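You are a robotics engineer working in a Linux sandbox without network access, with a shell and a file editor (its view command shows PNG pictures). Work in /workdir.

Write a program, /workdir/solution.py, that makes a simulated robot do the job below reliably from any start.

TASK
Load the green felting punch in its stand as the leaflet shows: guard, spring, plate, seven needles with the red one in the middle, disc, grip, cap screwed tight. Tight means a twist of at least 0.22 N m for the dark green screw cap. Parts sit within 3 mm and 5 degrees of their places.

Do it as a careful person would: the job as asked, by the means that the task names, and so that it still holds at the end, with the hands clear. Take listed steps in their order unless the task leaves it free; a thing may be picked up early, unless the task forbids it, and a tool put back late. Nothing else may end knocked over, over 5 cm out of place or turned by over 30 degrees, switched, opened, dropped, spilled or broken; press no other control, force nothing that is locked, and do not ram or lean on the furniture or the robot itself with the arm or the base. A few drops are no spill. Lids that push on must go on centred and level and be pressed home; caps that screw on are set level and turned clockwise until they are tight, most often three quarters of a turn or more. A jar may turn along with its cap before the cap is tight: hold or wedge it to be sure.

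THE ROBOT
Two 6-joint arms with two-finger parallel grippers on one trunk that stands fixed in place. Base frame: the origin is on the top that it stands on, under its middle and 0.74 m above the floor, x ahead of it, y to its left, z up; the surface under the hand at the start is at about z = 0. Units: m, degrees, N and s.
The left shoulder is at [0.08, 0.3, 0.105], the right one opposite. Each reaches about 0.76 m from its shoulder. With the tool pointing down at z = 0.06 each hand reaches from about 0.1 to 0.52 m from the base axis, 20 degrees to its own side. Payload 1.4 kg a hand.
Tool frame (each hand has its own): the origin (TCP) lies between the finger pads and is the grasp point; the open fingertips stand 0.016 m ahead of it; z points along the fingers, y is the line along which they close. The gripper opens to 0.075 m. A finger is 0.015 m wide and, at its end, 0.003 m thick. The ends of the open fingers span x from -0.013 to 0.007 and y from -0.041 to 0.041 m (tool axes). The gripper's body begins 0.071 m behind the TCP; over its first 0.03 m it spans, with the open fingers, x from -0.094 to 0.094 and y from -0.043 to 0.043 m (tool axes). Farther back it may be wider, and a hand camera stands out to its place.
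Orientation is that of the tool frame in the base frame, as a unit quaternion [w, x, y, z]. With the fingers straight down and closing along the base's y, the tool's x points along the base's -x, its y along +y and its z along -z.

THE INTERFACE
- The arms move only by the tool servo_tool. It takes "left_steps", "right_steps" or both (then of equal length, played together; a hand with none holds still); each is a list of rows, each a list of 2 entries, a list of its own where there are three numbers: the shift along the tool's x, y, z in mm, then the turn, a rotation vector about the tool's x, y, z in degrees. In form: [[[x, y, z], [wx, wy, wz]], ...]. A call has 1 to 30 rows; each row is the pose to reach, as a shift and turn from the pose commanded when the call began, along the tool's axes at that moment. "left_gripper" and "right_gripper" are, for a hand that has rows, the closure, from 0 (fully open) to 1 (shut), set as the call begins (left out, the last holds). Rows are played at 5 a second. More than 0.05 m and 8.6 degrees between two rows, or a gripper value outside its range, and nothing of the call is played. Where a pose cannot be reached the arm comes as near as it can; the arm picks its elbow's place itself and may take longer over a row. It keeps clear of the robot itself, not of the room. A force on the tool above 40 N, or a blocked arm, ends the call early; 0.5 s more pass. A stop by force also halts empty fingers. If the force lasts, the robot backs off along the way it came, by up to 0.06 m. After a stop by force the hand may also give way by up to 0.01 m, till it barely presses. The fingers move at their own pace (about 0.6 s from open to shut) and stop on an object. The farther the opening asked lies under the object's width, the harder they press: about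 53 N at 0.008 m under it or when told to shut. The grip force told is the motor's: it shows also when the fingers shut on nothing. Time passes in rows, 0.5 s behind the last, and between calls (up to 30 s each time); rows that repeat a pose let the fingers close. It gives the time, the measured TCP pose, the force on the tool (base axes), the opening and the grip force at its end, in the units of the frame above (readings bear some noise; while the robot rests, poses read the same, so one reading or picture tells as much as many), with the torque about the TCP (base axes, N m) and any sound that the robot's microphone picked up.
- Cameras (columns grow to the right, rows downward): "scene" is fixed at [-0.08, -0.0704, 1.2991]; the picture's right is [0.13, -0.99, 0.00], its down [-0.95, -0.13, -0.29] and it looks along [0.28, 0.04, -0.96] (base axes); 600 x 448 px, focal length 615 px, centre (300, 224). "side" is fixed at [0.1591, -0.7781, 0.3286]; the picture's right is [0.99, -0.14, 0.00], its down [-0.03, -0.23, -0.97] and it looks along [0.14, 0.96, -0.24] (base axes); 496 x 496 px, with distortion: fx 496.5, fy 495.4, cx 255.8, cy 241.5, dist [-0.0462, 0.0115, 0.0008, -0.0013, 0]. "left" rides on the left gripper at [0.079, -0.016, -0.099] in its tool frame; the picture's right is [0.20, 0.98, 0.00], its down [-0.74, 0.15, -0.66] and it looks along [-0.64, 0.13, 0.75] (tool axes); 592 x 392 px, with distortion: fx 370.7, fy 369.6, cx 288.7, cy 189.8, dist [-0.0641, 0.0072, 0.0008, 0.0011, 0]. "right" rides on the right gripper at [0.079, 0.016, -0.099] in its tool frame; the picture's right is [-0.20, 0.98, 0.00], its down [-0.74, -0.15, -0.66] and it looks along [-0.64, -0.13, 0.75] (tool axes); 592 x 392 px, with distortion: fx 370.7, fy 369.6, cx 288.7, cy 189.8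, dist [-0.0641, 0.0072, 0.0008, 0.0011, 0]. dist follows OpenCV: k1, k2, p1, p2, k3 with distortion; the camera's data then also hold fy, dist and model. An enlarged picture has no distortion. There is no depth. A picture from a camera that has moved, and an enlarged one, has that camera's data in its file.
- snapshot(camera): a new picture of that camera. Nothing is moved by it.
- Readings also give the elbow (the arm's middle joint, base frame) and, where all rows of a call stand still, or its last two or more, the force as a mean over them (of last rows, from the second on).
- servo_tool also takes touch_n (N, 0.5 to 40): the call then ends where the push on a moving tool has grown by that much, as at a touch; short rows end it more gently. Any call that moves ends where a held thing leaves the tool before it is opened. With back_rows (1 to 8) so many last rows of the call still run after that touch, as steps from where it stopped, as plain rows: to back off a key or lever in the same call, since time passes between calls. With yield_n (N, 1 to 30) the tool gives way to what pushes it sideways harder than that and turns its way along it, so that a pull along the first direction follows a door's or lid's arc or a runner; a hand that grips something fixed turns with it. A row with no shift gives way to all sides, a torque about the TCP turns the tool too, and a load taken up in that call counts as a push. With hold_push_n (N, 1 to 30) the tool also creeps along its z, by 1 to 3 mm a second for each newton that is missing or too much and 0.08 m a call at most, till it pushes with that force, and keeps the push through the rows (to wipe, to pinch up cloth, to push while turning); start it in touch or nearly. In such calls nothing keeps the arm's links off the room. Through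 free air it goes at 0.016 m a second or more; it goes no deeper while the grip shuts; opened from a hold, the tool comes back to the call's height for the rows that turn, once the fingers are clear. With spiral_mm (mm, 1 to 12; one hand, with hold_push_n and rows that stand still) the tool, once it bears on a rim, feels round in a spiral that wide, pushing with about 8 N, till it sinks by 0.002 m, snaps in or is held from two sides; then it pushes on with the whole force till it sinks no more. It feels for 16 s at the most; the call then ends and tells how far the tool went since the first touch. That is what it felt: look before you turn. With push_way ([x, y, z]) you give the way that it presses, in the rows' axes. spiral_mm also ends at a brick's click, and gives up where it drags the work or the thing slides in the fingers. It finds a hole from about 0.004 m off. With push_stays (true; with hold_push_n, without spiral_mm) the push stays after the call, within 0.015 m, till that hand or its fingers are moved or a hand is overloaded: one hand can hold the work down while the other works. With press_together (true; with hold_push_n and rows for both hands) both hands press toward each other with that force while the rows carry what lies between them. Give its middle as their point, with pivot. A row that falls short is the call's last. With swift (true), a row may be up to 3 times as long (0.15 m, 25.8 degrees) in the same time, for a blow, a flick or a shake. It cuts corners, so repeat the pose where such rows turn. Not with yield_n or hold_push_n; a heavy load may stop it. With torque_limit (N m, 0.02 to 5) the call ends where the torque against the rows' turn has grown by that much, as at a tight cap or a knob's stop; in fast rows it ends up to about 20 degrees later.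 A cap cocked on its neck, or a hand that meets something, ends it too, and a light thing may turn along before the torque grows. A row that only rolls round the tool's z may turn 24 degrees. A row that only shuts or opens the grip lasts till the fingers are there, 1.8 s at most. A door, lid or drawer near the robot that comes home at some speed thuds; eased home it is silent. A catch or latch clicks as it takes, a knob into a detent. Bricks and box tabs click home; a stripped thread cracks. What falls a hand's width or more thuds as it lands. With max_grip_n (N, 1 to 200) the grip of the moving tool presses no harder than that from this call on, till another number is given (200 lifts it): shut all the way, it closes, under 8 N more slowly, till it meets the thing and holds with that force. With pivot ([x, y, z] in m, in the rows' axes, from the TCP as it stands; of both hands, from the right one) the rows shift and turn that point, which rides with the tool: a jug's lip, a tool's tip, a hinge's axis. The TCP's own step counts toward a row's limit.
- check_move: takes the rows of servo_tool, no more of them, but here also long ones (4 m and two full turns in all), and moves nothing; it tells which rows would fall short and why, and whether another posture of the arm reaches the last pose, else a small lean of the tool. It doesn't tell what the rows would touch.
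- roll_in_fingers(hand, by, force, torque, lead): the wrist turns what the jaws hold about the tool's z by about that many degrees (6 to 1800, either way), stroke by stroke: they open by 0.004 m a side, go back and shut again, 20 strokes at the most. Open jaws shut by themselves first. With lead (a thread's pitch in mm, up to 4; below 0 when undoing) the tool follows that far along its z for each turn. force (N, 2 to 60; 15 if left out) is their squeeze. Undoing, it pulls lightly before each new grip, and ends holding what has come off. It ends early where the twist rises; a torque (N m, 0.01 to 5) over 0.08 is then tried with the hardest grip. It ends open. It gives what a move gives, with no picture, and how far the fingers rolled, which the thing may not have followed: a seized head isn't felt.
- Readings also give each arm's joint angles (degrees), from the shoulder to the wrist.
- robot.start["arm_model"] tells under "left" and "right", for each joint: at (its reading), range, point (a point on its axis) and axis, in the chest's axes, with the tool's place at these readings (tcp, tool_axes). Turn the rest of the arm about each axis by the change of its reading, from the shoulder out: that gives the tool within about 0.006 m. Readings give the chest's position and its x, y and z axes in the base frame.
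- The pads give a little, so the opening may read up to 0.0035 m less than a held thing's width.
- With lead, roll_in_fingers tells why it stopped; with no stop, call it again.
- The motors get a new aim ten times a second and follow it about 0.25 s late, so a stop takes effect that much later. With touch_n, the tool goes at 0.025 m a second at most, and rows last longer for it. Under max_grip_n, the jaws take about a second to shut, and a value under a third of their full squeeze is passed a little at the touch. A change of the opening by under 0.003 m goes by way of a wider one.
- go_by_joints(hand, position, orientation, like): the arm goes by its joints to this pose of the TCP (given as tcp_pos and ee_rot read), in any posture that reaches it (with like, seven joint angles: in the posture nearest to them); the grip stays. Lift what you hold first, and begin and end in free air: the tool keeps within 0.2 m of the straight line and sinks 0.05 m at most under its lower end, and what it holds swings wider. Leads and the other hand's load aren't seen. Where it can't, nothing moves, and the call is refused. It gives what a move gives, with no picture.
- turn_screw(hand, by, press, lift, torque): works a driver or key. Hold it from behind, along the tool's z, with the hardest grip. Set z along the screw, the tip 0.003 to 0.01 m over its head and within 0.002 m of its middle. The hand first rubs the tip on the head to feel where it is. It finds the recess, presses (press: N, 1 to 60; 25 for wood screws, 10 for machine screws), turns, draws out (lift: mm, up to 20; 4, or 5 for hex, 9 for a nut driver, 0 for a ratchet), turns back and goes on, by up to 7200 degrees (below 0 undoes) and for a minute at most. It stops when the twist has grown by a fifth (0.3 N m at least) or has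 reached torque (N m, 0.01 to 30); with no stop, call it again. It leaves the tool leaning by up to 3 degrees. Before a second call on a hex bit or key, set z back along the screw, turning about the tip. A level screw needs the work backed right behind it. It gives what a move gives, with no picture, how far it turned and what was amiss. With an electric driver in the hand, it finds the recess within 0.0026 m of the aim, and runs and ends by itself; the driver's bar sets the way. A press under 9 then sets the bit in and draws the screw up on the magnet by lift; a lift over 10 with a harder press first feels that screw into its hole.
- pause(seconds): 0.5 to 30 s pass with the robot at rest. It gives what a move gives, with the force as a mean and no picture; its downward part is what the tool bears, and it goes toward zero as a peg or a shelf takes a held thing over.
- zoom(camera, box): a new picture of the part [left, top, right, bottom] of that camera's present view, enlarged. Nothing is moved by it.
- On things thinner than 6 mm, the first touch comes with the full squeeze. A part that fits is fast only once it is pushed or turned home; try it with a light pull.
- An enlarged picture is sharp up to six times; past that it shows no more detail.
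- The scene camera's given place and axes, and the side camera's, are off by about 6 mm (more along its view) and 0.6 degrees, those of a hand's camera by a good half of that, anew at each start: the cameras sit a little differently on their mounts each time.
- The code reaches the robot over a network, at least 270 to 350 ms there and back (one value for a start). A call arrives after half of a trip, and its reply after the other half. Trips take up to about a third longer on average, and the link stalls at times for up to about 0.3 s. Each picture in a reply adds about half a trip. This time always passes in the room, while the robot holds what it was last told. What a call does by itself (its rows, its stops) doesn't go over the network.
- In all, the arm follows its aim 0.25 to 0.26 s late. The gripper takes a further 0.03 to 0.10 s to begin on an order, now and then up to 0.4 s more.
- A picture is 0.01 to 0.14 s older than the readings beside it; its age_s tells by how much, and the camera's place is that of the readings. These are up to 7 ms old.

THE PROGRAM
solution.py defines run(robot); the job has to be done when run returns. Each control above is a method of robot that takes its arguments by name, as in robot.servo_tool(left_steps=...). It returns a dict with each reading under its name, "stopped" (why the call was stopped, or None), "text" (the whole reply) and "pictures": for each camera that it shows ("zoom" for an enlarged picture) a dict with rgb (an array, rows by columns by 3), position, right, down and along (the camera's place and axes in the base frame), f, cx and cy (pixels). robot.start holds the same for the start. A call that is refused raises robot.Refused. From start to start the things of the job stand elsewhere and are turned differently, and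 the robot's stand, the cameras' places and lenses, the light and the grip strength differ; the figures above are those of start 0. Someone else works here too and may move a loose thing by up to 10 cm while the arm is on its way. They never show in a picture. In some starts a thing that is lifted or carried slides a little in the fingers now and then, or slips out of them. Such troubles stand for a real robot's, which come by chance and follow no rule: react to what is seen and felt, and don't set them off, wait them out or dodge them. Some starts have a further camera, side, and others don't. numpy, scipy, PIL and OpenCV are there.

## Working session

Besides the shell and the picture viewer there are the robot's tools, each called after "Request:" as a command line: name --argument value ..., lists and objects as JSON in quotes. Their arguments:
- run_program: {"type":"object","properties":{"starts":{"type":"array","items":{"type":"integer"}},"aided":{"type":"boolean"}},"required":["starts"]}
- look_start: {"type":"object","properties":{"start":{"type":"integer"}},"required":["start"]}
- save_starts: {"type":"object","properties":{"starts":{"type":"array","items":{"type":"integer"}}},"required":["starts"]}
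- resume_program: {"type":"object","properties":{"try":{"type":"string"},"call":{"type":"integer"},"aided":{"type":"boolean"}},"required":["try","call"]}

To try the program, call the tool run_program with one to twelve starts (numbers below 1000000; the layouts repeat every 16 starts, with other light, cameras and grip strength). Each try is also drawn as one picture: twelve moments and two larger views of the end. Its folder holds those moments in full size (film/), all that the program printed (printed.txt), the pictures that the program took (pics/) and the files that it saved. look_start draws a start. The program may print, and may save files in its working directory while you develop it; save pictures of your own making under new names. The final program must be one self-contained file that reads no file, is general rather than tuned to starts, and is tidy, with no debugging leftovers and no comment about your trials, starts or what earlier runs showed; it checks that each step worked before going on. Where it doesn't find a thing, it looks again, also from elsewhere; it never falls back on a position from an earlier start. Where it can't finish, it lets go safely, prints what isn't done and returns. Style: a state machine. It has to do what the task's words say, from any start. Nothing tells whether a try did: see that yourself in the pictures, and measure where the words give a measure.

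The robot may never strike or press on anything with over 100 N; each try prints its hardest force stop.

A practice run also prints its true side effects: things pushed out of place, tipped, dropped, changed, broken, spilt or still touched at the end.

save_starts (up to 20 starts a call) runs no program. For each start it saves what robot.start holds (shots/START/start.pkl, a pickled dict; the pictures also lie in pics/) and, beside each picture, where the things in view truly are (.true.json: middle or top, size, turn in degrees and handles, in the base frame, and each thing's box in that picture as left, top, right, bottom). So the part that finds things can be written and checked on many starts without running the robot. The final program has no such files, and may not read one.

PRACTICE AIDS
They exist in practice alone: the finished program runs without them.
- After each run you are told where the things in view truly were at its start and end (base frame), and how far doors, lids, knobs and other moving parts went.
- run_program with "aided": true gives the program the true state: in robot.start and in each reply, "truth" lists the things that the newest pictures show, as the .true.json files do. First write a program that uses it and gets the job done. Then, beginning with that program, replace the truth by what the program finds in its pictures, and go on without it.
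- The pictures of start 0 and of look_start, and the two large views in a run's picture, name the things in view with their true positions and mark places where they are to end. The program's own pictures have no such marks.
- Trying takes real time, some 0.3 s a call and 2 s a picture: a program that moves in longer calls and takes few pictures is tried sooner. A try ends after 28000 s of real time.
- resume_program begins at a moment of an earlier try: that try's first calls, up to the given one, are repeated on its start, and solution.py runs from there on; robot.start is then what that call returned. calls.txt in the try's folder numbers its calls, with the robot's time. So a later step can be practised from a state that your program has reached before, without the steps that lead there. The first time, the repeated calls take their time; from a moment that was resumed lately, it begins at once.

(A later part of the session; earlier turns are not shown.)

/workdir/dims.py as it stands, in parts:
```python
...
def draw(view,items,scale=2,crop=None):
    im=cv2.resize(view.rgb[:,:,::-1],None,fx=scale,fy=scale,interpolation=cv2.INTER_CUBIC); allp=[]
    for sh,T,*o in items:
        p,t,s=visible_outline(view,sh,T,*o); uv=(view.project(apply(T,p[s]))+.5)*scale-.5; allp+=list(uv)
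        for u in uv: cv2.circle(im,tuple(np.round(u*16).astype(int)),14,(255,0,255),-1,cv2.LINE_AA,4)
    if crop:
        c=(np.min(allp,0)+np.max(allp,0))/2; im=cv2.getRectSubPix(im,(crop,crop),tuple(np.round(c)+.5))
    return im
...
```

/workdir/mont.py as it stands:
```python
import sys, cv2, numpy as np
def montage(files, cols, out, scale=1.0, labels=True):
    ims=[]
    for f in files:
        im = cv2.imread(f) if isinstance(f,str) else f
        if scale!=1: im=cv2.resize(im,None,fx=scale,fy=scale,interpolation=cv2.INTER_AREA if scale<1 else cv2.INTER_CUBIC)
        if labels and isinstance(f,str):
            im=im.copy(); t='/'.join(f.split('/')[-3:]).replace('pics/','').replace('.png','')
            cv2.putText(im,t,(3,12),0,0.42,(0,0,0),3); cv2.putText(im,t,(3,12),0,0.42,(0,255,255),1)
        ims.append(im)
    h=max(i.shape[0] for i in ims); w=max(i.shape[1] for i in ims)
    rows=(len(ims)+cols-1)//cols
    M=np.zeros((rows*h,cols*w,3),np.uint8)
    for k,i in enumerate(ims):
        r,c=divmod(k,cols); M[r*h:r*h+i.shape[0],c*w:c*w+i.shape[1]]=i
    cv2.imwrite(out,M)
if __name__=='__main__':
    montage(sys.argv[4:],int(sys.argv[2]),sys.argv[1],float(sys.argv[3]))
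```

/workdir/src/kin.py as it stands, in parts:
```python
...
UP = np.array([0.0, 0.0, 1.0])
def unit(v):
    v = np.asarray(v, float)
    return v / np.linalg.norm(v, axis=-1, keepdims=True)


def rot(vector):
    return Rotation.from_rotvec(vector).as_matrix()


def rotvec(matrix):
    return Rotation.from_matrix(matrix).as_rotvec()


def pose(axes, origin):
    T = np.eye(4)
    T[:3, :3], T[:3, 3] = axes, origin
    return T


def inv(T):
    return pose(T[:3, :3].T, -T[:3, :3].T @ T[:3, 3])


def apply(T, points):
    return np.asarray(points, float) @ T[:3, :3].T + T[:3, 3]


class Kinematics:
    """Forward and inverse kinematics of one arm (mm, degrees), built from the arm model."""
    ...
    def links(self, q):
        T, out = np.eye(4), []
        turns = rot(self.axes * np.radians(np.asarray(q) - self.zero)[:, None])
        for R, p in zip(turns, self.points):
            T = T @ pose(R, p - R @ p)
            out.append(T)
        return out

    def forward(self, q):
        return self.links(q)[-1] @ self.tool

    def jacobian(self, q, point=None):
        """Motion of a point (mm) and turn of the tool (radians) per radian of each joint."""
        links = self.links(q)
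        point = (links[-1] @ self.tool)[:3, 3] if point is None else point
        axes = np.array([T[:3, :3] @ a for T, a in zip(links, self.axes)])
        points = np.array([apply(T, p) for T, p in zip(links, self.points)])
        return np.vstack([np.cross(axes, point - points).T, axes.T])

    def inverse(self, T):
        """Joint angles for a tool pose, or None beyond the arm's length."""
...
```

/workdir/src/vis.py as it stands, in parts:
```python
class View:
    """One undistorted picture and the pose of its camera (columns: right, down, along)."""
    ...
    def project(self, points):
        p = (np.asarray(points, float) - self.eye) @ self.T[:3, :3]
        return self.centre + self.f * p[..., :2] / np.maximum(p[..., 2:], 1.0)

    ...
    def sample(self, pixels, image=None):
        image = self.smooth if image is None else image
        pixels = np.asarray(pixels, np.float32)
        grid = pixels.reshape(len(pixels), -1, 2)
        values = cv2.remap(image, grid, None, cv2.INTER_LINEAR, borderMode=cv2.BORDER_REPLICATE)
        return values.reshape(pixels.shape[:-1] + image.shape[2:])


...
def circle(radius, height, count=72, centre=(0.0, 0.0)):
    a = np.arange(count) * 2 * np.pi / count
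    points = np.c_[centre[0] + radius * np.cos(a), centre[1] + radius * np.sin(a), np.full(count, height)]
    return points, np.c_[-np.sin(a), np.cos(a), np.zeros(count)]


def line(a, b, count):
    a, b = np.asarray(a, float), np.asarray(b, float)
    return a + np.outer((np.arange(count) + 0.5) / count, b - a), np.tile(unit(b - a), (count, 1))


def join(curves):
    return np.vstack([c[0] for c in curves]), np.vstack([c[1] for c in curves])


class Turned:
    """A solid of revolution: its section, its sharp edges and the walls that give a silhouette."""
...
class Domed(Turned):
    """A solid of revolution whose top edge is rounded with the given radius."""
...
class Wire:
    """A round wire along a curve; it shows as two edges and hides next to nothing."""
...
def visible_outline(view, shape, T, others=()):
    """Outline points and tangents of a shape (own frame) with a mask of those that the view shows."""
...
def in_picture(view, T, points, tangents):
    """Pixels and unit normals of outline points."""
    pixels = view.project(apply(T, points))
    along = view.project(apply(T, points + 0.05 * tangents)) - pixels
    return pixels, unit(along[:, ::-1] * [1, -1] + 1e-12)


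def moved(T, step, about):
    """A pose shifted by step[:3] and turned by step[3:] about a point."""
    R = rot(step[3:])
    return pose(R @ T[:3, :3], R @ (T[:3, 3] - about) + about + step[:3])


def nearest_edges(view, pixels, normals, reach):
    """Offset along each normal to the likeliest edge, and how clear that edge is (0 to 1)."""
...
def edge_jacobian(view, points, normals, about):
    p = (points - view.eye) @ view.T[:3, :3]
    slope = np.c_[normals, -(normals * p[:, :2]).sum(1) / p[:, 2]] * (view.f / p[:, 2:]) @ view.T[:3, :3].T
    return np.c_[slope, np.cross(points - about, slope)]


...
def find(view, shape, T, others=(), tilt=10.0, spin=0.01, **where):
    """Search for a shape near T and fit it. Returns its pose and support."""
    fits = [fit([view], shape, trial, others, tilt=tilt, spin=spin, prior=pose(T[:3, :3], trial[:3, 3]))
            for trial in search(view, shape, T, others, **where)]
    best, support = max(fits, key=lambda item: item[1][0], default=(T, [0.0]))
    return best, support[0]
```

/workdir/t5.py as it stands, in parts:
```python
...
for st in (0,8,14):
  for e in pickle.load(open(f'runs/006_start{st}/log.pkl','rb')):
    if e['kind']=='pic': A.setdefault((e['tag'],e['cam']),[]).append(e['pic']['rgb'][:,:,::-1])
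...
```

View /workdir/v/a.png

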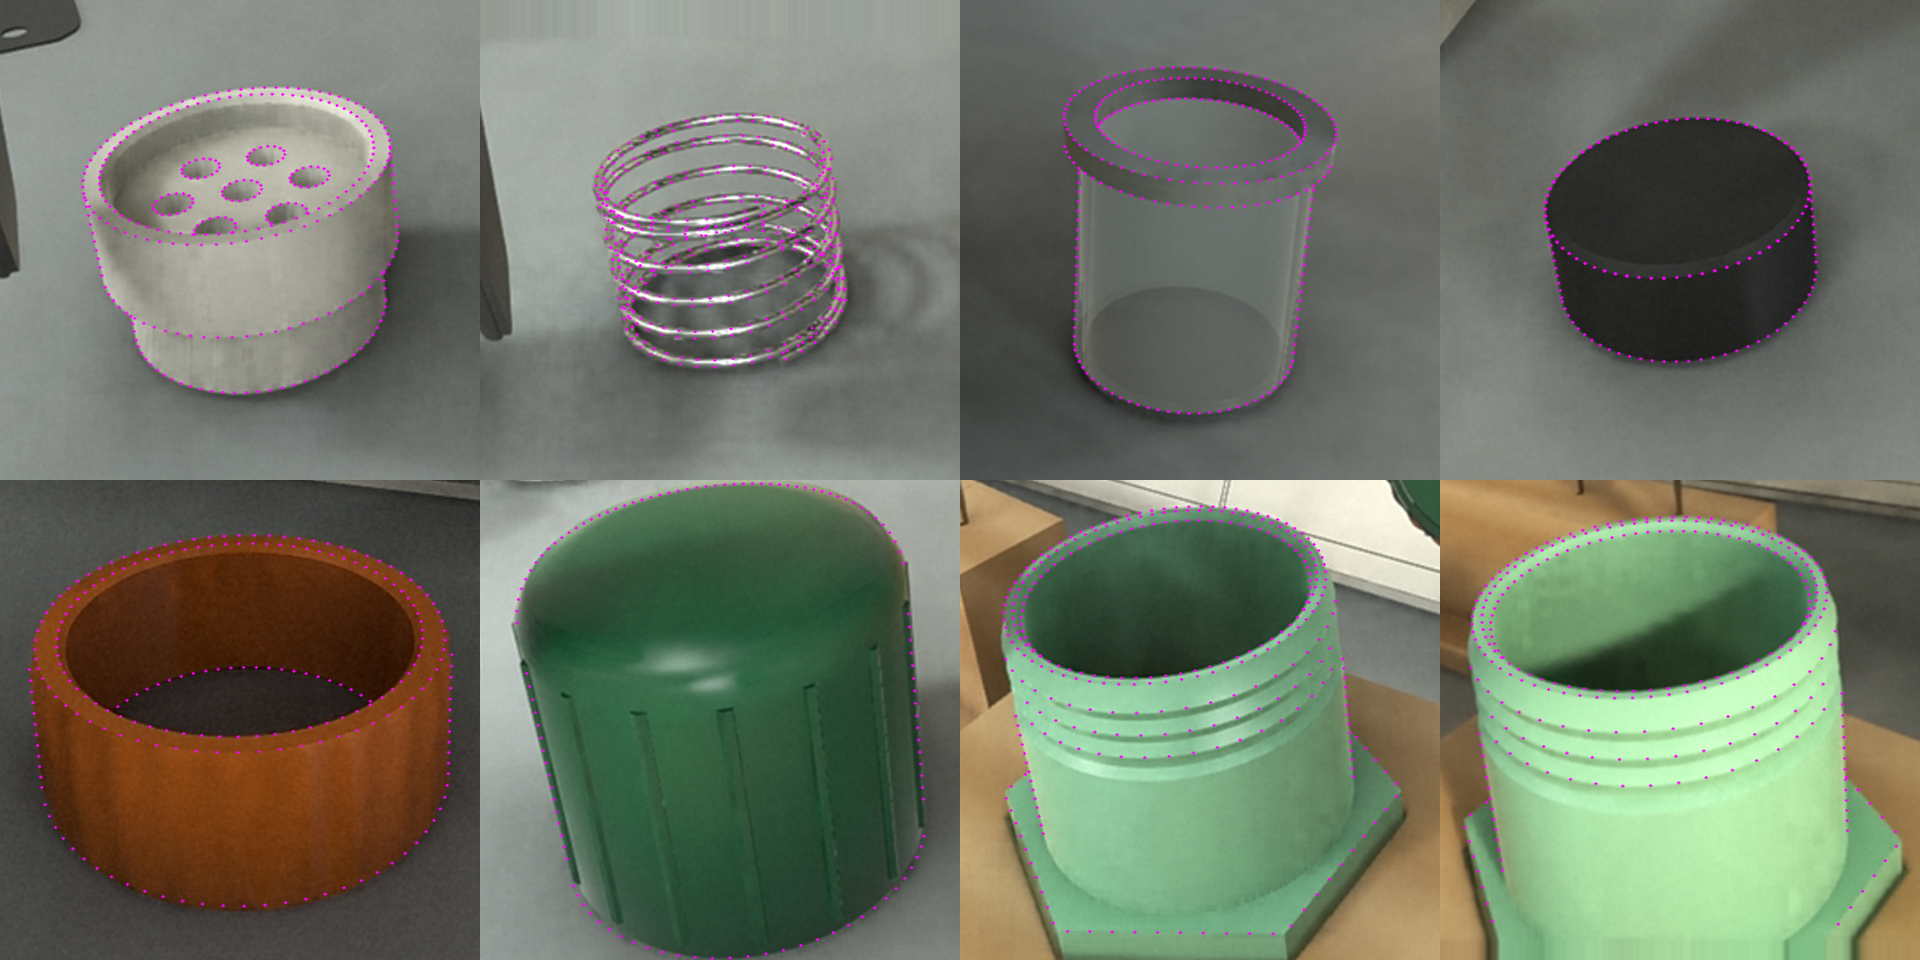

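```bash
cd /workdir; cat > src/shapes.py <<'EOF'


def hexagon(across_flats, height):
    corners = circle(across_flats / np.sqrt(3), height, 6)[0]
    return [line(corners[i - 1], corners[i], 10) for i in range(6)]


def coil(turns):
    heights = np.interp(turns, [0, 1, 5, 6], [0.6, 1.8, 22.2, 23.4])
    return np.c_[15.7 * np.cos(2 * np.pi * turns), 15.7 * np.sin(2 * np.pi * turns), heights]


HOLES = np.vstack([[0, 0, 20.0], circle(9.0, 20.0, 6)[0]])
TURNS = np.linspace(0, 6, 200)

BARREL = Turned(
    [(15, 48), (23, 48), (23, 60), (20.5, 60), (20.5, 89), (19.4, 92), (18.3, 92), (17.5, 91), (17.5, 51), (15, 51)],
    [circle(19.4, 92), circle(18.3, 92), circle(17.5, 91), *(circle(20.3, z, 48) for z in (89, 86, 83)),
     *hexagon(46, 60)],
    [((20.5, 60), (20.5, 80), 14)])
GUARD = Turned(
    [(13.2, 0), (14, 0), (15, 1.4), (15, 32), (17, 32), (17, 35), (13.2, 35)],
    [circle(17, 35), circle(13.2, 35), circle(17, 32), circle(13.2, 32), circle(15, 1.4)],
    [((15, 2), (15, 32), 22)])
SPRING = Wire(coil(TURNS), unit(coil(TURNS + 0.001) - coil(TURNS - 0.001)), 0.55)
PLATE = Turned(
    [(0, 0), (15.6, 0), (17.1, 1.5), (17.1, 12), (19.6, 12), (19.6, 25), (17.5, 25), (16.8, 24), (16.8, 20), (0, 20)],
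    [circle(19.6, 25), circle(17.5, 25), circle(19.6, 12), circle(17.1, 1.5), *(circle(2.6, 20, 16, h) for h in HOLES)],
    [((19.6, 12), (19.6, 25), 10), ((17.1, 2), (17.1, 12), 8)])
DISC = Turned(
    [(0, 0), (15.4, 0), (16.4, 1), (16.4, 13), (15.4, 14), (0, 14)],
    [circle(15.4, 14), circle(16.4, 13), circle(16.4, 1)],
    [((16.4, 1), (16.4, 13), 10)])
GRIP = Turned(
    [(20.9, 1), (21.9, 0), (24.4, 0), (25.2, 1), (25.2, 19), (24.4, 20), (21.9, 20), (20.9, 19)],
    [circle(24.4, 20), circle(21.9, 20), circle(20.9, 19), circle(25.2, 1), circle(20.9, 1)],
    [((25.2, 1), (25.2, 19), 12)])
CAP = Domed(24.4, 44, 7.5, [circle(24.4, 0)], [((24.4, 2), (24.4, 32), 16)])
EOF
cat > t7.py <<'EOF'
from dims import *
exec(open('src/shapes.py').read())
SH={'green punch barrel':BARREL,'white needle plate':PLATE,'clear guard tube':GUARD,'black pressure disc':DISC,'orange grip ring':GRIP,'dark green screw cap':CAP,'guard spring':SPRING}
if __name__=='__main__':
  O=[]
  for run in ('004_start0','004_start5','005_start5','006_start0','006_start8','006_start14'):
    L=pickle.load(open(f'runs/{run}/log.pkl','rb'))
    TR={t['name']:t for t in L[0]['r']['truth']}; pq={}; dq={}
    for i,e in enumerate(L):
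        if e['kind']=='move':
            for h in e['paths']:
                q=np.array(e['r'][h+'_joint angles'])[Kinematics.JOINTS]; d=q-pq.get(h,q); pq[h]=q
                dq[h]=np.where(abs(d)>.3,np.sign(d),dq.get(h,0*q))
            continue
        n='green punch barrel' if e['tag'].startswith('barrel') else e['tag']
        if n in SH and e['cam'] in('left','right'):
            v=View(e['pic']); sh=SH[n]; t=TR[n]
            for x in e['truth'] or []:
                if x['name']==n: t=x
            T0=pose(rot(UP*np.radians(t['yaw']+(90 if 'barrel' in n else 0))),[t['centre'][0]*1000,t['centre'][1]*1000,0])
            spin=20 if n in('green punch barrel','white needle plate','guard spring') else .01
            T,s=find(v,sh,T0,tilts=(-4,0,4),depths=range(-16,17,4),spin=spin,span=25,keep=6,spins=(-5,0,5) if 'barrel' in n else (0,))
            O.append(dict(run=run,i=i,n=n,h=e['cam'],Tc=v.T,T=T,T0=T0,s=s,q=np.array(e['last'][e['cam']+'_joint angles'])[Kinematics.JOINTS],dq=dq[e['cam']],vis=visible_outline(v,sh,T)[2].sum()))
  pickle.dump(O,open('O.pkl','wb'))
EOF
python3 t7.py
cat > t8.py <<'EOF'
from t7 import *
O=pickle.load(open('O.pkl','rb'))
def mount(s,h,K):
    return inv(K.forward(np.array(s['arm_model'][h]['at'])[K.JOINTS]))@View(s['pictures'][h]).T
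for st in (0,5,8,14):
  s=pickle.load(open(f'shots/{st}/start.pkl','rb'))
  for h in ('left','right'):
    K=Kinematics(s['arm_model'][h],np.array([0,0,.105])); M=mount(s,h,K)
    D=[o for o in O if o['run'].endswith(f'start{st}') and o['h']==h and o['s']>.6 and 'cap' not in o['n'] and 'spring' not in o['n'] and (o['vis']>250 or 'barrel' not in o['n'])]
    for o in D: o['qq']=K.inverse(o['Tc']@inv(M))
    def res(x,raw=False):
        out=[]
        for o in D:
            T=K.forward(o['qq']+x[:6])@M@pose(rot(np.radians(x[9:12])),x[6:9])@inv(o['Tc'])@o['T']
            hi=[0,0,SH[o['n']].high]; r=np.degrees(rotvec(T[:3,:3]@o['T0'][:3,:3].T))
            if 'barrel' not in o['n']: r[2]=0
            out.append(np.r_[apply(T,hi)-apply(o['T0'],hi),r])
        if raw: return np.array(out)
        return np.r_[(np.array(out)/[.5,.5,.5,.2,.2,.3]).ravel(),x[:6]/3,x[6:9]/2.5,x[9:12]/.3]
    x=least_squares(res,np.zeros(12)).x
    print(st,h,len(D),M[:3,3],x,'\n   rms before',np.sqrt((res(0*x,1)**2).mean(0)),'after',np.sqrt((res(x,1)**2).mean(0)))
EOF
python3 t8.py
```

```text
0 left 10 [ 79.48 -15.88 -98.12] [ 0.72  0.99 -0.36  0.45  2.61 -1.12 -3.14  2.86 -5.4   0.25 -0.23 -0.05] 
   rms before [2.02 3.8  2.18 2.49 1.59 0.8 ] after [0.6  0.59 1.33 0.2  0.11 0.14]
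0 right 11 [ 79.32  16.87 -99.15] [-1.87  0.9  -0.38  3.08 -0.66 -3.26 -2.88 -0.05  6.73  0.95  0.47  0.5 ] 
   rms before [ 1.97 15.17 11.12  2.7   3.65  1.42] after [1.54 2.02 2.1  0.25 0.26 0.16]
5 left 8 [ 78.23 -16.01 -98.19] [-0.85  1.03  1.49  0.96  1.6   0.25 -4.9  10.65 -1.33  0.3  -0.42 -0.19] 
   rms before [ 2.74 10.66  6.71  3.62  1.49  1.52] after [2.7  1.85 1.01 0.49 0.35 1.08]
5 right 14 [ 78.33  16.76 -99.13] [-0.38  0.19  0.7  -0.2  -1.25 -2.63 -3.87  1.01 -4.79 -0.2   0.06  0.17] 
   rms before [3.17 6.75 2.26 0.78 0.84 1.71] after [0.49 0.7  0.52 0.21 0.21 0.19]
8 left 6 [ 79.23 -16.97 -98.24] [ 0.75 -1.68  2.58  0.81  2.68  1.86 -0.46 -0.41  4.23  0.19  0.07  0.05] 
   rms before [ 3.58 11.23  5.04  2.58  1.19  1.09] after [1.18 1.26 1.59 0.27 0.07 0.07]
8 right 6 [ 79.64  16.02 -99.2 ] [-0.44 -0.    0.81 -1.97  0.01 -7.12  9.63 -0.31 -5.29 -0.28  0.12 -0.4 ] 
   rms before [1.58 2.27 1.06 1.58 2.83 3.77] after [1.01 1.05 0.5  0.18 0.18 0.11]
14 left 2 [ 79.23 -16.16 -98.49] [ 1.32 -2.12  1.82 -3.09  0.85  1.21 -1.87  0.68 -1.39 -0.08 -0.01  0.06] 
   rms before [ 5.84 10.78  9.9   2.9   1.99  0.2 ] after [0.42 0.51 1.07 0.14 0.1  0.1 ]
14 right 6 [ 79.31  16.57 -99.12] [ -3.35   4.82  -3.85   3.95  -3.2   -2.32   3.44  -5.8  -10.5   -0.55  -0.08  -0.27] 
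   rms before [ 6.08 13.66  9.1   2.92  3.85  0.3 ] after [2.79 4.86 1.89 0.44 0.39 0.21]
```

```bash
cd /workdir; cat > t9.py <<'EOF'
from t7 import *
O=pickle.load(open('O.pkl','rb'))
for o in O:
    if o['run'].startswith('004') and (o['h'],o['run'][-1]) in (('right','0'),('left','5')):
        hi=[0,0,92]; print(o['run'],o['h'],o['q'],o['dq'].astype(int),round(o['s'],2),o['vis'],apply(o['T'],hi)-apply(o['T0'],hi),np.degrees(rotvec(o['T'][:3,:3]@o['T0'][:3,:3].T)))
ims=[]
for st in range(8):
    s=pickle.load(open(f'shots/{st}/start.pkl','rb'))
    for h in ('left','right'):
        im=s['pictures'][h]['rgb'][90:250,150:450,::-1].copy(); im[35,:]=(0,0,255); im[:,45]=(0,0,255); im[:,245]=(0,0,255); ims.append(im)
montage(ims,4,'v/a.png')
EOF
python3 t9.py
```

```text
004_start0 right [ 46.9 -10.9 102.4  58.2  90.5   0.6] [ 1  1  1 -1  1  0] 0.58 160 [ 0.15 18.39 13.47] [0.81 1.53 0.02]
004_start0 right [ 47.  -11.3 114.9  47.3  90.5   0.7] [ 1 -1  1 -1  1  0] 0.82 316 [-2.49 16.02 13.46] [ 3.32 -3.18 -1.88]
004_start0 right [ 46.7   1.  101.5  61.9  89.9   0.3] [ 1  1 -1  1 -1 -1] 0.8 322 [-2.02 16.77  8.72] [ 2.69 -3.43 -1.56]
004_start0 right [ 47.3 -24.1 127.9  32.3  90.8   0.5] [ 1 -1  1 -1  1 -1] 0.48 290 [ 0.9  18.91 15.31] [ 5.75 -0.98  0.53]
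004_start0 right [ 43.6  -5.4 107.7  57.   75.5 -35. ] [-1  1 -1  1 -1 -1] 0.75 315 [-1.16 13.05 10.62] [ 2.35 -3.17 -1.91]
004_start0 right [ 50.4  -4.8 106.7  58.5 104.4  34.9] [ 1  1 -1  1  1  1] 0.8 320 [-1.   18.97 12.18] [ 3.43 -3.7  -1.67]
004_start0 right [ 47.6 -10.7 114.9  46.7  91.1   1. ] [-1 -1  1 -1 -1 -1] 0.78 315 [-2.43 15.53 13.87] [ 3.36 -3.19 -1.98]
004_start5 left [61.8 17.9 72.7 60.5 90.   0.6] [ 1  1 -1 -1  0  0] 0.84 248 [ -0.24 -13.91   8.47] [-3.59 -1.25 -1.91]
004_start5 left [61.9 17.8 84.4 48.8 90.1  0.6] [ 1  1  1 -1  0  0] 0.84 317 [ -1.67 -10.59   8.43] [-3.68 -1.16 -1.87]
004_start5 left [61.8 32.1 60.3 71.2 89.7  0.4] [ 1  1 -1  1 -1  0] 0.81 327 [ -1.98 -11.58   5.19] [-3.74 -0.61 -1.87]
004_start5 left [ 62.    5.7 104.   27.1  90.6   0.5] [ 1 -1  1 -1  1  0] 0.64 296 [  0.79 -13.86   9.41] [-4.97 -1.22  1.15]
004_start5 left [ 63.8  24.2  72.3  62.2 104.3  34. ] [ 1  1 -1  1  1  1] 0.83 300 [ -6.29 -10.56   6.11] [-3.29 -0.76 -1.67]
004_start5 left [ 59.6  23.9  72.6  62.3  75.8 -33.6] [-1 -1 -1  1 -1 -1] 0.79 318 [  0.69 -13.96   6.83] [-4.16 -0.9  -1.89]
004_start5 left [61.3 18.5 84.9 48.3 89.2 -1. ] [ 1 -1  1 -1  1  1] 0.8 315 [ -3.12 -11.14   8.78] [-3.68 -1.32 -1.98]
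```

View /workdir/v/a.png

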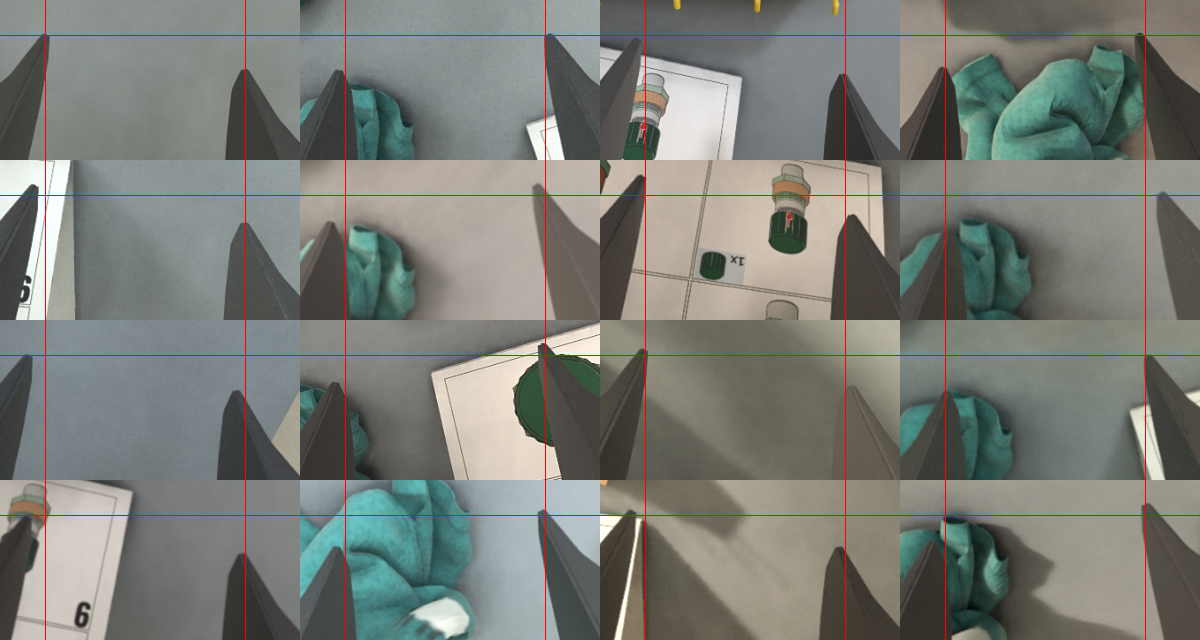

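```bash
cd /workdir; cat > t8.py <<'EOF'
from t7 import *
O=pickle.load(open('O.pkl','rb'))
sets=[]
for st in (0,5,8,14):
  s=pickle.load(open(f'shots/{st}/start.pkl','rb'))
  for h in ('left','right'):
    K=Kinematics(s['arm_model'][h],np.array([0,0,.105])); M=inv(K.forward(np.array(s['arm_model'][h]['at'])[K.JOINTS]))@View(s['pictures'][h]).T
    D=[o for o in O if o['run'].endswith(f'start{st}') and o['h']==h and o['s']>.73 and 'cap' not in o['n'] and 'spring' not in o['n'] and (o['vis']>240 or 'barrel' not in o['n'])]
    for o in D:
        o['qq']=q=K.inverse(o['Tc']@inv(M)); Ls=K.links(q); g=np.zeros(6)
        for j,p,m in ((1,(K.points[1]+K.points[2])/2,1.4),(2,(K.points[2]+K.points[3])/2,1.0),(3,K.points[4],.5),(4,K.points[5],.4),(5,K.points[5]+[50,0,0],.6)):
            J=K.jacobian(q,apply(Ls[j],p)); g[:j+1]+=-J[2,:j+1]*m*9.81/1000
        o['g']=g; hi=[0,0,SH[o['n']].high]; p=apply(o['T'],hi); o['p']=p
        o['e']=np.r_[apply(o['T0'],hi)-p,-np.degrees(rotvec(o['T'][:3,:3]@o['T0'][:3,:3].T))]
        J=K.jacobian(q,p); J[:3]*=np.pi/180; o['J']=J; o['tool']=K.forward(q); o['Ls']=Ls
    if len(D)>4: sets.append((st,h,K,D))
def twist(R,c,p): return np.vstack([np.cross(R.T,p-c).T*np.pi/180,R])
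def trans(R): return np.vstack([R,np.zeros((3,3))])
blocks={'joint':(lambda o,K:o['J'],2),'cam':(lambda o,K:trans(o['Tc'][:3,:3]),3),'camrot':(lambda o,K:twist(o['Tc'][:3,:3],o['Tc'][:3,3],o['p']),.3),
 'toolrot':(lambda o,K:twist(o['tool'][:3,:3],o['tool'][:3,3],o['p']),3),'base':(lambda o,K:trans(np.eye(3)),5),'flex':(lambda o,K:(o['J']*o['g'])[:,1:4],.3),
 'lash':(lambda o,K:o['J']*o['dq'],.1),'gain':(lambda o,K:o['J']*(o['qq']-[0,25,77,78,90,0])/50,.7)}
for use in (['joint','cam','camrot'],['joint','cam','camrot','flex'],['joint','cam','toolrot'],['joint','cam','camrot','base'],['joint','cam','camrot','gain'],['joint','cam','camrot','lash'],['joint','cam','camrot','gain','lash']):
  print(use)
  for st,h,K,D in sets:
    A=np.vstack([np.hstack([blocks[b][0](o,K)*blocks[b][1] for b in use]) for o in D]); e=np.concatenate([o['e'] for o in D])
    w=np.concatenate([1/np.array([.6,.6,.6,.2,.2,.2 if 'barrel' in o['n'] else 1e3]) for o in D])
    B=A*w[:,None]; S=B@B.T+np.eye(len(e)); x=B.T@np.linalg.solve(S,e*w); r=((e-A@x)*(w>.1)).reshape(-1,6)
    print('  ',st,h,len(D),np.sqrt((r**2).mean(0)),round((e*w)@np.linalg.solve(S,e*w)+np.linalg.slogdet(S)[1]), x[:6]*2 if len(use)==5 else '',x[6:9]*3 if len(use)==5 else '',x[-6:]*.1 if len(use)==5 else '')
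EOF
python3 t8.py
```

```text
['joint', 'cam', 'camrot']
   0 left 10 [0.6  0.59 1.34 0.2  0.11 0.14] 153   
   0 right 11 [1.53 2.06 2.06 0.22 0.24 0.13] 446   
   5 left 8 [2.79 1.82 1.03 0.15 0.28 0.08] 357   
   5 right 8 [0.41 0.69 0.6  0.26 0.18 0.09] 104   
   8 left 6 [1.19 1.27 1.6  0.26 0.09 0.06] 157   
   8 right 6 [1.01 1.15 0.5  0.19 0.2  0.09] 131   
   14 right 6 [2.87 5.12 1.88 0.44 0.35 0.13] 760   
['joint', 'cam', 'camrot', 'flex']
   0 left 10 [0.61 0.46 0.82 0.14 0.12 0.14] 124   
   0 right 11 [0.97 1.52 0.65 0.33 0.2  0.13] 271   
   5 left 8 [1.56 1.1  0.53 0.22 0.17 0.08] 202   
   5 right 8 [0.44 0.71 0.53 0.18 0.16 0.09] 104   
   8 left 6 [1.11 1.31 1.51 0.24 0.06 0.06] 153   
   8 right 6 [0.89 1.13 0.38 0.18 0.24 0.09] 134   
   14 right 6 [2.55 4.98 1.22 0.29 0.27 0.14] 681   
['joint', 'cam', 'toolrot']
   0 left 10 [0.6  0.6  1.35 0.19 0.1  0.14] 160   
   0 right 11 [1.5  2.01 2.06 0.28 0.24 0.12] 440   
   5 left 8 [2.78 1.85 1.02 0.13 0.28 0.08] 364   
   5 right 8 [0.41 0.68 0.6  0.27 0.18 0.1 ] 106   
   8 left 6 [1.15 1.27 1.59 0.26 0.1  0.07] 159   
   8 right 6 [1.03 0.92 0.51 0.19 0.23 0.1 ] 113   
   14 right 6 [2.89 5.02 1.91 0.45 0.34 0.14] 753   
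['joint', 'cam', 'camrot', 'base']
   0 left 10 [0.68 0.37 0.94 0.22 0.11 0.14] 133   
   0 right 11 [0.55 0.45 0.54 0.12 0.13 0.12] 121   
   5 left 8 [0.59 0.57 0.52 0.25 0.23 0.08] 126   
   5 right 8 [0.45 0.38 0.56 0.26 0.18 0.09] 104   
   8 left 6 [0.59 0.36 1.59 0.27 0.08 0.07] 124   
   8 right 6 [0.28 0.82 0.36 0.19 0.22 0.1 ] 103   
   14 right 6 [0.4  0.65 1.52 0.41 0.24 0.12] 174   
['joint', 'cam', 'camrot', 'gain']
   0 left 10 [0.6  0.37 0.63 0.13 0.14 0.13] 123   
   0 right 11 [1.78 1.5  1.02 0.32 0.25 0.13] 343   
   5 left 8 [0.84 0.46 1.15 0.16 0.16 0.06] 153   
   5 right 8 [0.31 0.43 0.54 0.11 0.15 0.06] 93   
   8 left 6 [1.05 1.35 1.5  0.24 0.06 0.06] 158   
   8 right 6 [1.03 0.78 0.28 0.16 0.12 0.09] 123   
   14 right 6 [2.23 2.56 1.85 0.42 0.28 0.13] 430   
['joint', 'cam', 'camrot', 'lash']
   0 left 10 [0.57 0.52 1.11 0.16 0.08 0.14] 140   
   0 right 11 [1.51 1.78 1.37 0.27 0.2  0.07] 360   
   5 left 8 [2.38 1.63 1.42 0.19 0.25 0.07] 330   
   5 right 8 [0.45 0.62 0.43 0.19 0.17 0.09] 101   
   8 left 6 [1.17 1.27 1.52 0.24 0.06 0.06] 156   
   8 right 6 [0.76 1.04 0.51 0.16 0.23 0.11] 127   
   14 right 6 [2.67 4.32 1.04 0.4  0.2  0.08] 594   
['joint', 'cam', 'camrot', 'gain', 'lash']
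   0 left 10 [0.5  0.28 0.51 0.12 0.14 0.09] 121 [ 1.25  0.74  0.18  0.17  2.55 -1.12] [-3.43  4.2  -4.49] [ 0.07 -0.03  0.07 -0.02  0.04 -0.09]
   0 right 11 [1.67 1.49 0.67 0.28 0.22 0.08] 311 [-1.45  1.28 -0.41  3.13 -1.07 -3.39] [-3.07  1.5   3.96] [-0.1  -0.23 -0.08  0.04 -0.12  0.01]
   5 left 8 [0.84 0.48 0.96 0.15 0.14 0.07] 151 [-1.08 -0.01  1.08  1.75  1.45  0.68] [-4.78  4.43  3.71] [ 0.06 -0.06  0.1  -0.01 -0.01 -0.01]
   5 right 8 [0.31 0.36 0.44 0.11 0.14 0.06] 95 [ 0.35  0.07  0.18  0.21 -1.42 -2.53] [-4.88 -0.57 -2.4 ] [-0.01 -0.09  0.01 -0.06  0.01  0.05]
   8 left 6 [0.94 1.35 1.48 0.23 0.06 0.06] 157 [ 0.37 -1.22  1.86  1.25  2.69  1.76] [-0.23 -1.57  3.01] [-0.07  0.07 -0.04 -0.03  0.01  0.01]
   8 right 6 [0.89 0.68 0.28 0.15 0.15 0.11] 122 [-0.19 -0.69  1.53 -2.34  0.29 -6.92] [ 8.6  -0.72 -2.93] [ 0.   -0.07 -0.08  0.03 -0.08  0.02]
   14 right 6 [1.85 2.17 1.2  0.2  0.32 0.09] 335 [-0.02  2.68  1.17  0.92 -2.42 -0.85] [-5.46  5.07 -7.38] [ 0.22 -0.51 -0.06  0.21 -0.12 -0.03]
```

```bash
cd /workdir; cat > t10.py <<'EOF'
from t7 import *
# rectify along epipolar planes (angle about the tool's y) and read finger edges
out=[]
for run,st in (('006_start0',0),('006_start8',8),('006_start14',14)):
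  L=pickle.load(open(f'runs/{run}/log.pkl','rb')); s=pickle.load(open(f'shots/{st}/start.pkl','rb'))
  for h in ('left','right'):
    K=Kinematics(s['arm_model'][h],np.array([0,0,.105])); M=inv(K.forward(np.array(s['arm_model'][h]['at'])[K.JOINTS]))@View(s['pictures'][h]).T
    P=[e for e in L if e['kind']=='pic' and e['cam']==h and e['tag'].startswith('fing')]
    print(st,h,[e['last'][h+'_gripper_width'] for e in P], M[:3,:3].T.round(3).tolist() if st<9 else '')
    if st!=0: continue
    for e in P:
        v=View(e['pic']); v.T=M
        t,a=np.meshgrid(np.arange(-.45,.45,.0015)+(.11 if h=='left' else -.11),np.radians(np.arange(30,56,.1)))
        d=np.stack([-np.sin(a),t,np.cos(a)],-1)*100+M[:3,3]
        im=v.sample(v.project(d),v.rgb)[:,:,::-1].copy(); im[::50,::4]=(0,0,255); im[::4,::50]=(0,0,255); out.append(im)
montage(out,3,'v/a.png')
EOF
python3 t10.py
```

```text
0 left [0.0751, 0.0381, 0.0] [[0.203, 0.979, -0.0], [-0.738, 0.153, -0.657], [-0.643, 0.134, 0.754]]
0 right [0.0751, 0.0381, 0.0] [[-0.203, 0.979, -0.0], [-0.738, -0.153, -0.657], [-0.643, -0.133, 0.754]]
8 left [0.0751, 0.0381, 0.0] [[0.201, 0.979, -0.0], [-0.739, 0.152, -0.656], [-0.642, 0.132, 0.755]]
8 right [0.0751, 0.0381, 0.0] [[-0.205, 0.979, -0.0], [-0.739, -0.154, -0.656], [-0.642, -0.134, 0.755]]
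14 left [0.075, 0.038, 0.0] 
14 right [0.075, 0.038, 0.0] 
```

View /workdir/v/a.png

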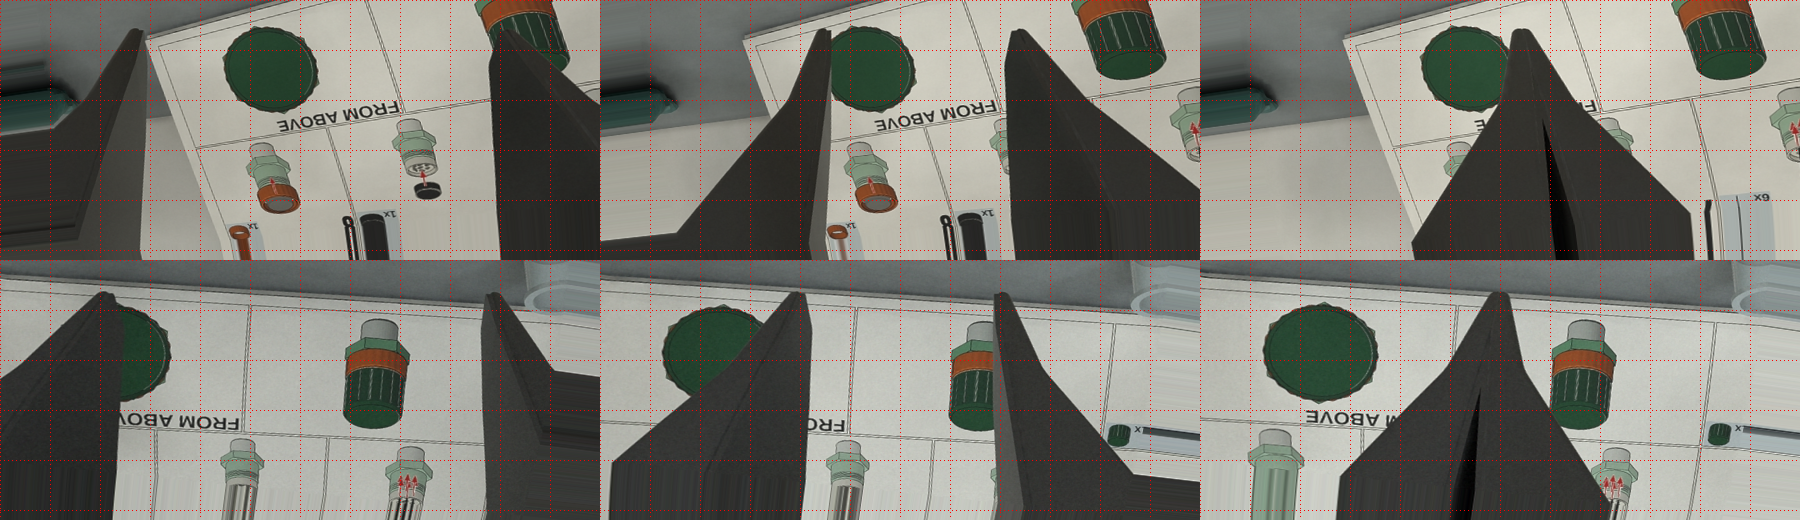

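Request:
save_starts --starts '[16,17,18,19,20,21,22,23,24,25,26,27,28,29,30,31]'

```text
shots/16: start.pkl, pics/000_scene.true.json, pics/000_right.true.json, pics/000_left.true.json, pics/000_side.true.json
shots/17: start.pkl, pics/000_scene.true.json, pics/000_right.true.json, pics/000_left.true.json, pics/000_side.true.json
shots/18: start.pkl, pics/000_scene.true.json, pics/000_right.true.json, pics/000_left.true.json, pics/000_side.true.json
shots/19: start.pkl, pics/000_scene.true.json, pics/000_right.true.json, pics/000_left.true.json, pics/000_side.true.json
shots/20: start.pkl, pics/000_scene.true.json, pics/000_right.true.json, pics/000_left.true.json, pics/000_side.true.json
shots/21: start.pkl, pics/000_scene.true.json, pics/000_right.true.json, pics/000_left.true.json, pics/000_side.true.json
shots/22: start.pkl, pics/000_scene.true.json, pics/000_right.true.json, pics/000_left.true.json, pics/000_side.true.json
shots/23: start.pkl, pics/000_scene.true.json, pics/000_right.true.json, pics/000_left.true.json, pics/000_side.true.json
shots/24: start.pkl, pics/000_scene.true.json, pics/000_right.true.json, pics/000_left.true.json, pics/000_side.true.json
shots/25: start.pkl, pics/000_scene.true.json, pics/000_right.true.json, pics/000_left.true.json, pics/000_side.true.json
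shots/26: start.pkl, pics/000_scene.true.json, pics/000_right.true.json, pics/000_left.true.json, pics/000_side.true.json
shots/27: start.pkl, pics/000_scene.true.json, pics/000_right.true.json, pics/000_left.true.json, pics/000_side.true.json
shots/28: start.pkl, pics/000_scene.true.json, pics/000_right.true.json, pics/000_left.true.json, pics/000_side.true.json
shots/29: start.pkl, pics/000_scene.true.json, pics/000_right.true.json, pics/000_left.true.json, pics/000_side.true.json
shots/30: start.pkl, pics/000_scene.true.json, pics/000_right.true.json, pics/000_left.true.json, pics/000_side.true.json
shots/31: start.pkl, pics/000_scene.true.json, pics/000_right.true.json, pics/000_left.true.json, pics/000_side.true.json
```

```bash
cd /workdir; cat > t11.py <<'EOF'
from t7 import *
def undist(p):
    K=np.array([[p['f'],0,p['cx']-.5],[0,p['fy'],p['cy']-.5],[0,0,1]]); K2=K.copy(); K2[1,1]=p['f']
    return dict(p,rgb=cv2.undistort(p['rgb'],K,np.array(p['dist'],float),None,K2))
class Jaws:
    edges=(np.zeros((0,3)),)*2; low,high=0,16
    def __init__(s,w,V):
        V=V.reshape(-1,3)+[0,w/2,0]
        p,t=join([line(V[0],V[1],20),line(V[1],V[2],12),line(V[3],V[4],8),line(V[4],V[5],14),line(V[6]-[0,.4,0],V[6]+[0,.4,0],3)])
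        s.p,s.t=join([(p,t),(p*[1,-1,1],t*[1,-1,1])]); s.inner=np.tile((np.arange(57)>=32)&(np.arange(57)<54),2); s.w=w
    def contains(s,p): return np.zeros(p.shape[:-1],bool)
    def outline(s,eye): return s.p,s.t,~s.inner|((s.w>20)&((s.p[:,1]-eye[1])*np.sign(s.p[:,1])>8))
V=np.array([(3.3,2,15.3),(3,7.5,-10.7),(5,15,-31),(3.3,0,16),(-7,0,16),(-22,0,-3),(3.3,1,16)],float).ravel()
def nominal(h):
    s=1 if h=='left' else -1
    return pose(Rotation.from_matrix(np.array([[.203*s,.979,0],[-.738,.153*s,-.657],[-.643,.133*s,.754]]).T).as_matrix(),[79.2,-16.4*s,-98.8])
cams=[]
for st in range(32):
    s=pickle.load(open(f'shots/{st}/start.pkl','rb'))
    for h in ('left','right'):
        vs=[(View(undist(s['pictures'][h])),s[h+'_gripper_width']*1000)]
        if st in(0,8,14): vs+=[(View(e['pic']),e['last'][h+'_gripper_width']*1000) for e in pickle.load(open(f'runs/006_start{st}/log.pkl','rb')) if e['kind']=='pic' and e['cam']==h and e['tag'].startswith('fing')]
        for v,w in vs: v.T=nominal(h)
        T,su=find(vs[0][0],Jaws(vs[0][1],V),np.eye(4),tilt=.35,spin=.35,span=12,depths=range(-9,10,3))
        cams.append([st,h,vs,T,su])
for it in range(12):
    A=np.eye(21)/4; b=np.zeros(21); wd=2 if it<4 else 1
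    for c in cams:
        st,h,vs,T,_=c
        for k in range(3):
            Jp=[];Jd=[];W=[];O=[];C=[]; ab=apply(T,[0,0,8])
            for v,w in vs:
                p,t,m=visible_outline(v,Jaws(w,V),T); uv,nn=in_picture(v,T,p[m],t[m]); o,cl=nearest_edges(v,uv,nn,wd); W+=[cl/(1+(o/wd)**2)**2]; O+=[o]; C+=[cl*(abs(o)<1)]
                Jp+=[edge_jacobian(v,apply(T,p[m]),nn,ab)]
                if k==2: Jd+=[np.array([((v.project(apply(T,Jaws(w,V+.01*d).p[m]))-uv)*nn).sum(1)/.01 for d in np.eye(21)]).T]
            Jp=np.vstack(Jp); w=np.concatenate(W); o=np.concatenate(O)
            P=np.diag(1/np.r_[5,5,5,np.radians([.5]*3)]**2); Hpp=Jp.T@(Jp*w[:,None])+P; gp=Jp.T@(w*o)-P@np.r_[T[:3,3],rotvec(T[:3,:3])]
            T=moved(T,np.linalg.solve(Hpp,gp),ab)
        c[3]=T; c[4]=np.concatenate(C).mean()
        if c[4]<.45 and it>3: continue
        Jd=np.vstack(Jd); Hpd=Jp.T@(Jd*w[:,None]); A+=Jd.T@(Jd*w[:,None])-Hpd.T@np.linalg.solve(Hpp,Hpd); b+=Jd.T@(w*o)-Hpd.T@np.linalg.solve(Hpp,gp)
    V=V+np.linalg.solve(A+np.eye(21)*20,b)
    mean=np.mean([c[3][:3,3] for c in cams],0)*[1,0,1]; V=(V.reshape(-1,3)+mean).ravel()
    for c in cams: c[3][:3,3]-=mean
print(V.reshape(-1,3)); X=np.array([np.r_[c[3][:3,3],np.degrees(rotvec(c[3][:3,:3]))] for c in cams]); print(X.mean(0),X.std(0),abs(X).max(0)); print(np.sort([c[4] for c in cams]))
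ims=[draw(v,[(Jaws(w,V),c[3])],1.5)[60:460] for c in cams[:1] for v,w in c[2]]
montage(ims,2,'v/a.png')
EOF
time python3 t11.py
```

```text
[[  5.55   2.84  15.89]
 [  5.74   7.56 -11.15]
 [  6.01  15.39 -30.49]
 [  4.81   0.07  16.22]
 [ -5.77   0.07  16.12]
 [-21.74   0.21  -1.52]
 [  4.89   1.    16.71]]
[-0.    0.74  0.    0.01 -0.   -0.01] [3.29 2.24 3.2  0.19 0.16 0.18] [7.68 5.62 7.68 0.46 0.39 0.46]
[0.72 0.75 0.76 0.76 0.77 0.78 0.79 0.82 0.84 0.85 0.86 0.86 0.87 0.87 0.88 0.88 0.88 0.89 0.89 0.89 0.89 0.89 0.89 0.89 0.91 0.91 0.91 0.92 0.92 0.92 0.92 0.93 0.93 0.93 0.93 0.93 0.93
 0.93 0.93 0.93 0.93 0.93 0.93 0.93 0.94 0.94 0.94 0.94 0.94 0.95 0.95 0.95 0.95 0.95 0.95 0.95 0.95 0.95 0.95 0.95 0.95 0.96 0.96 0.96]
real	0m10.203s
user	0m9.423s
sys	0m0.545s
```

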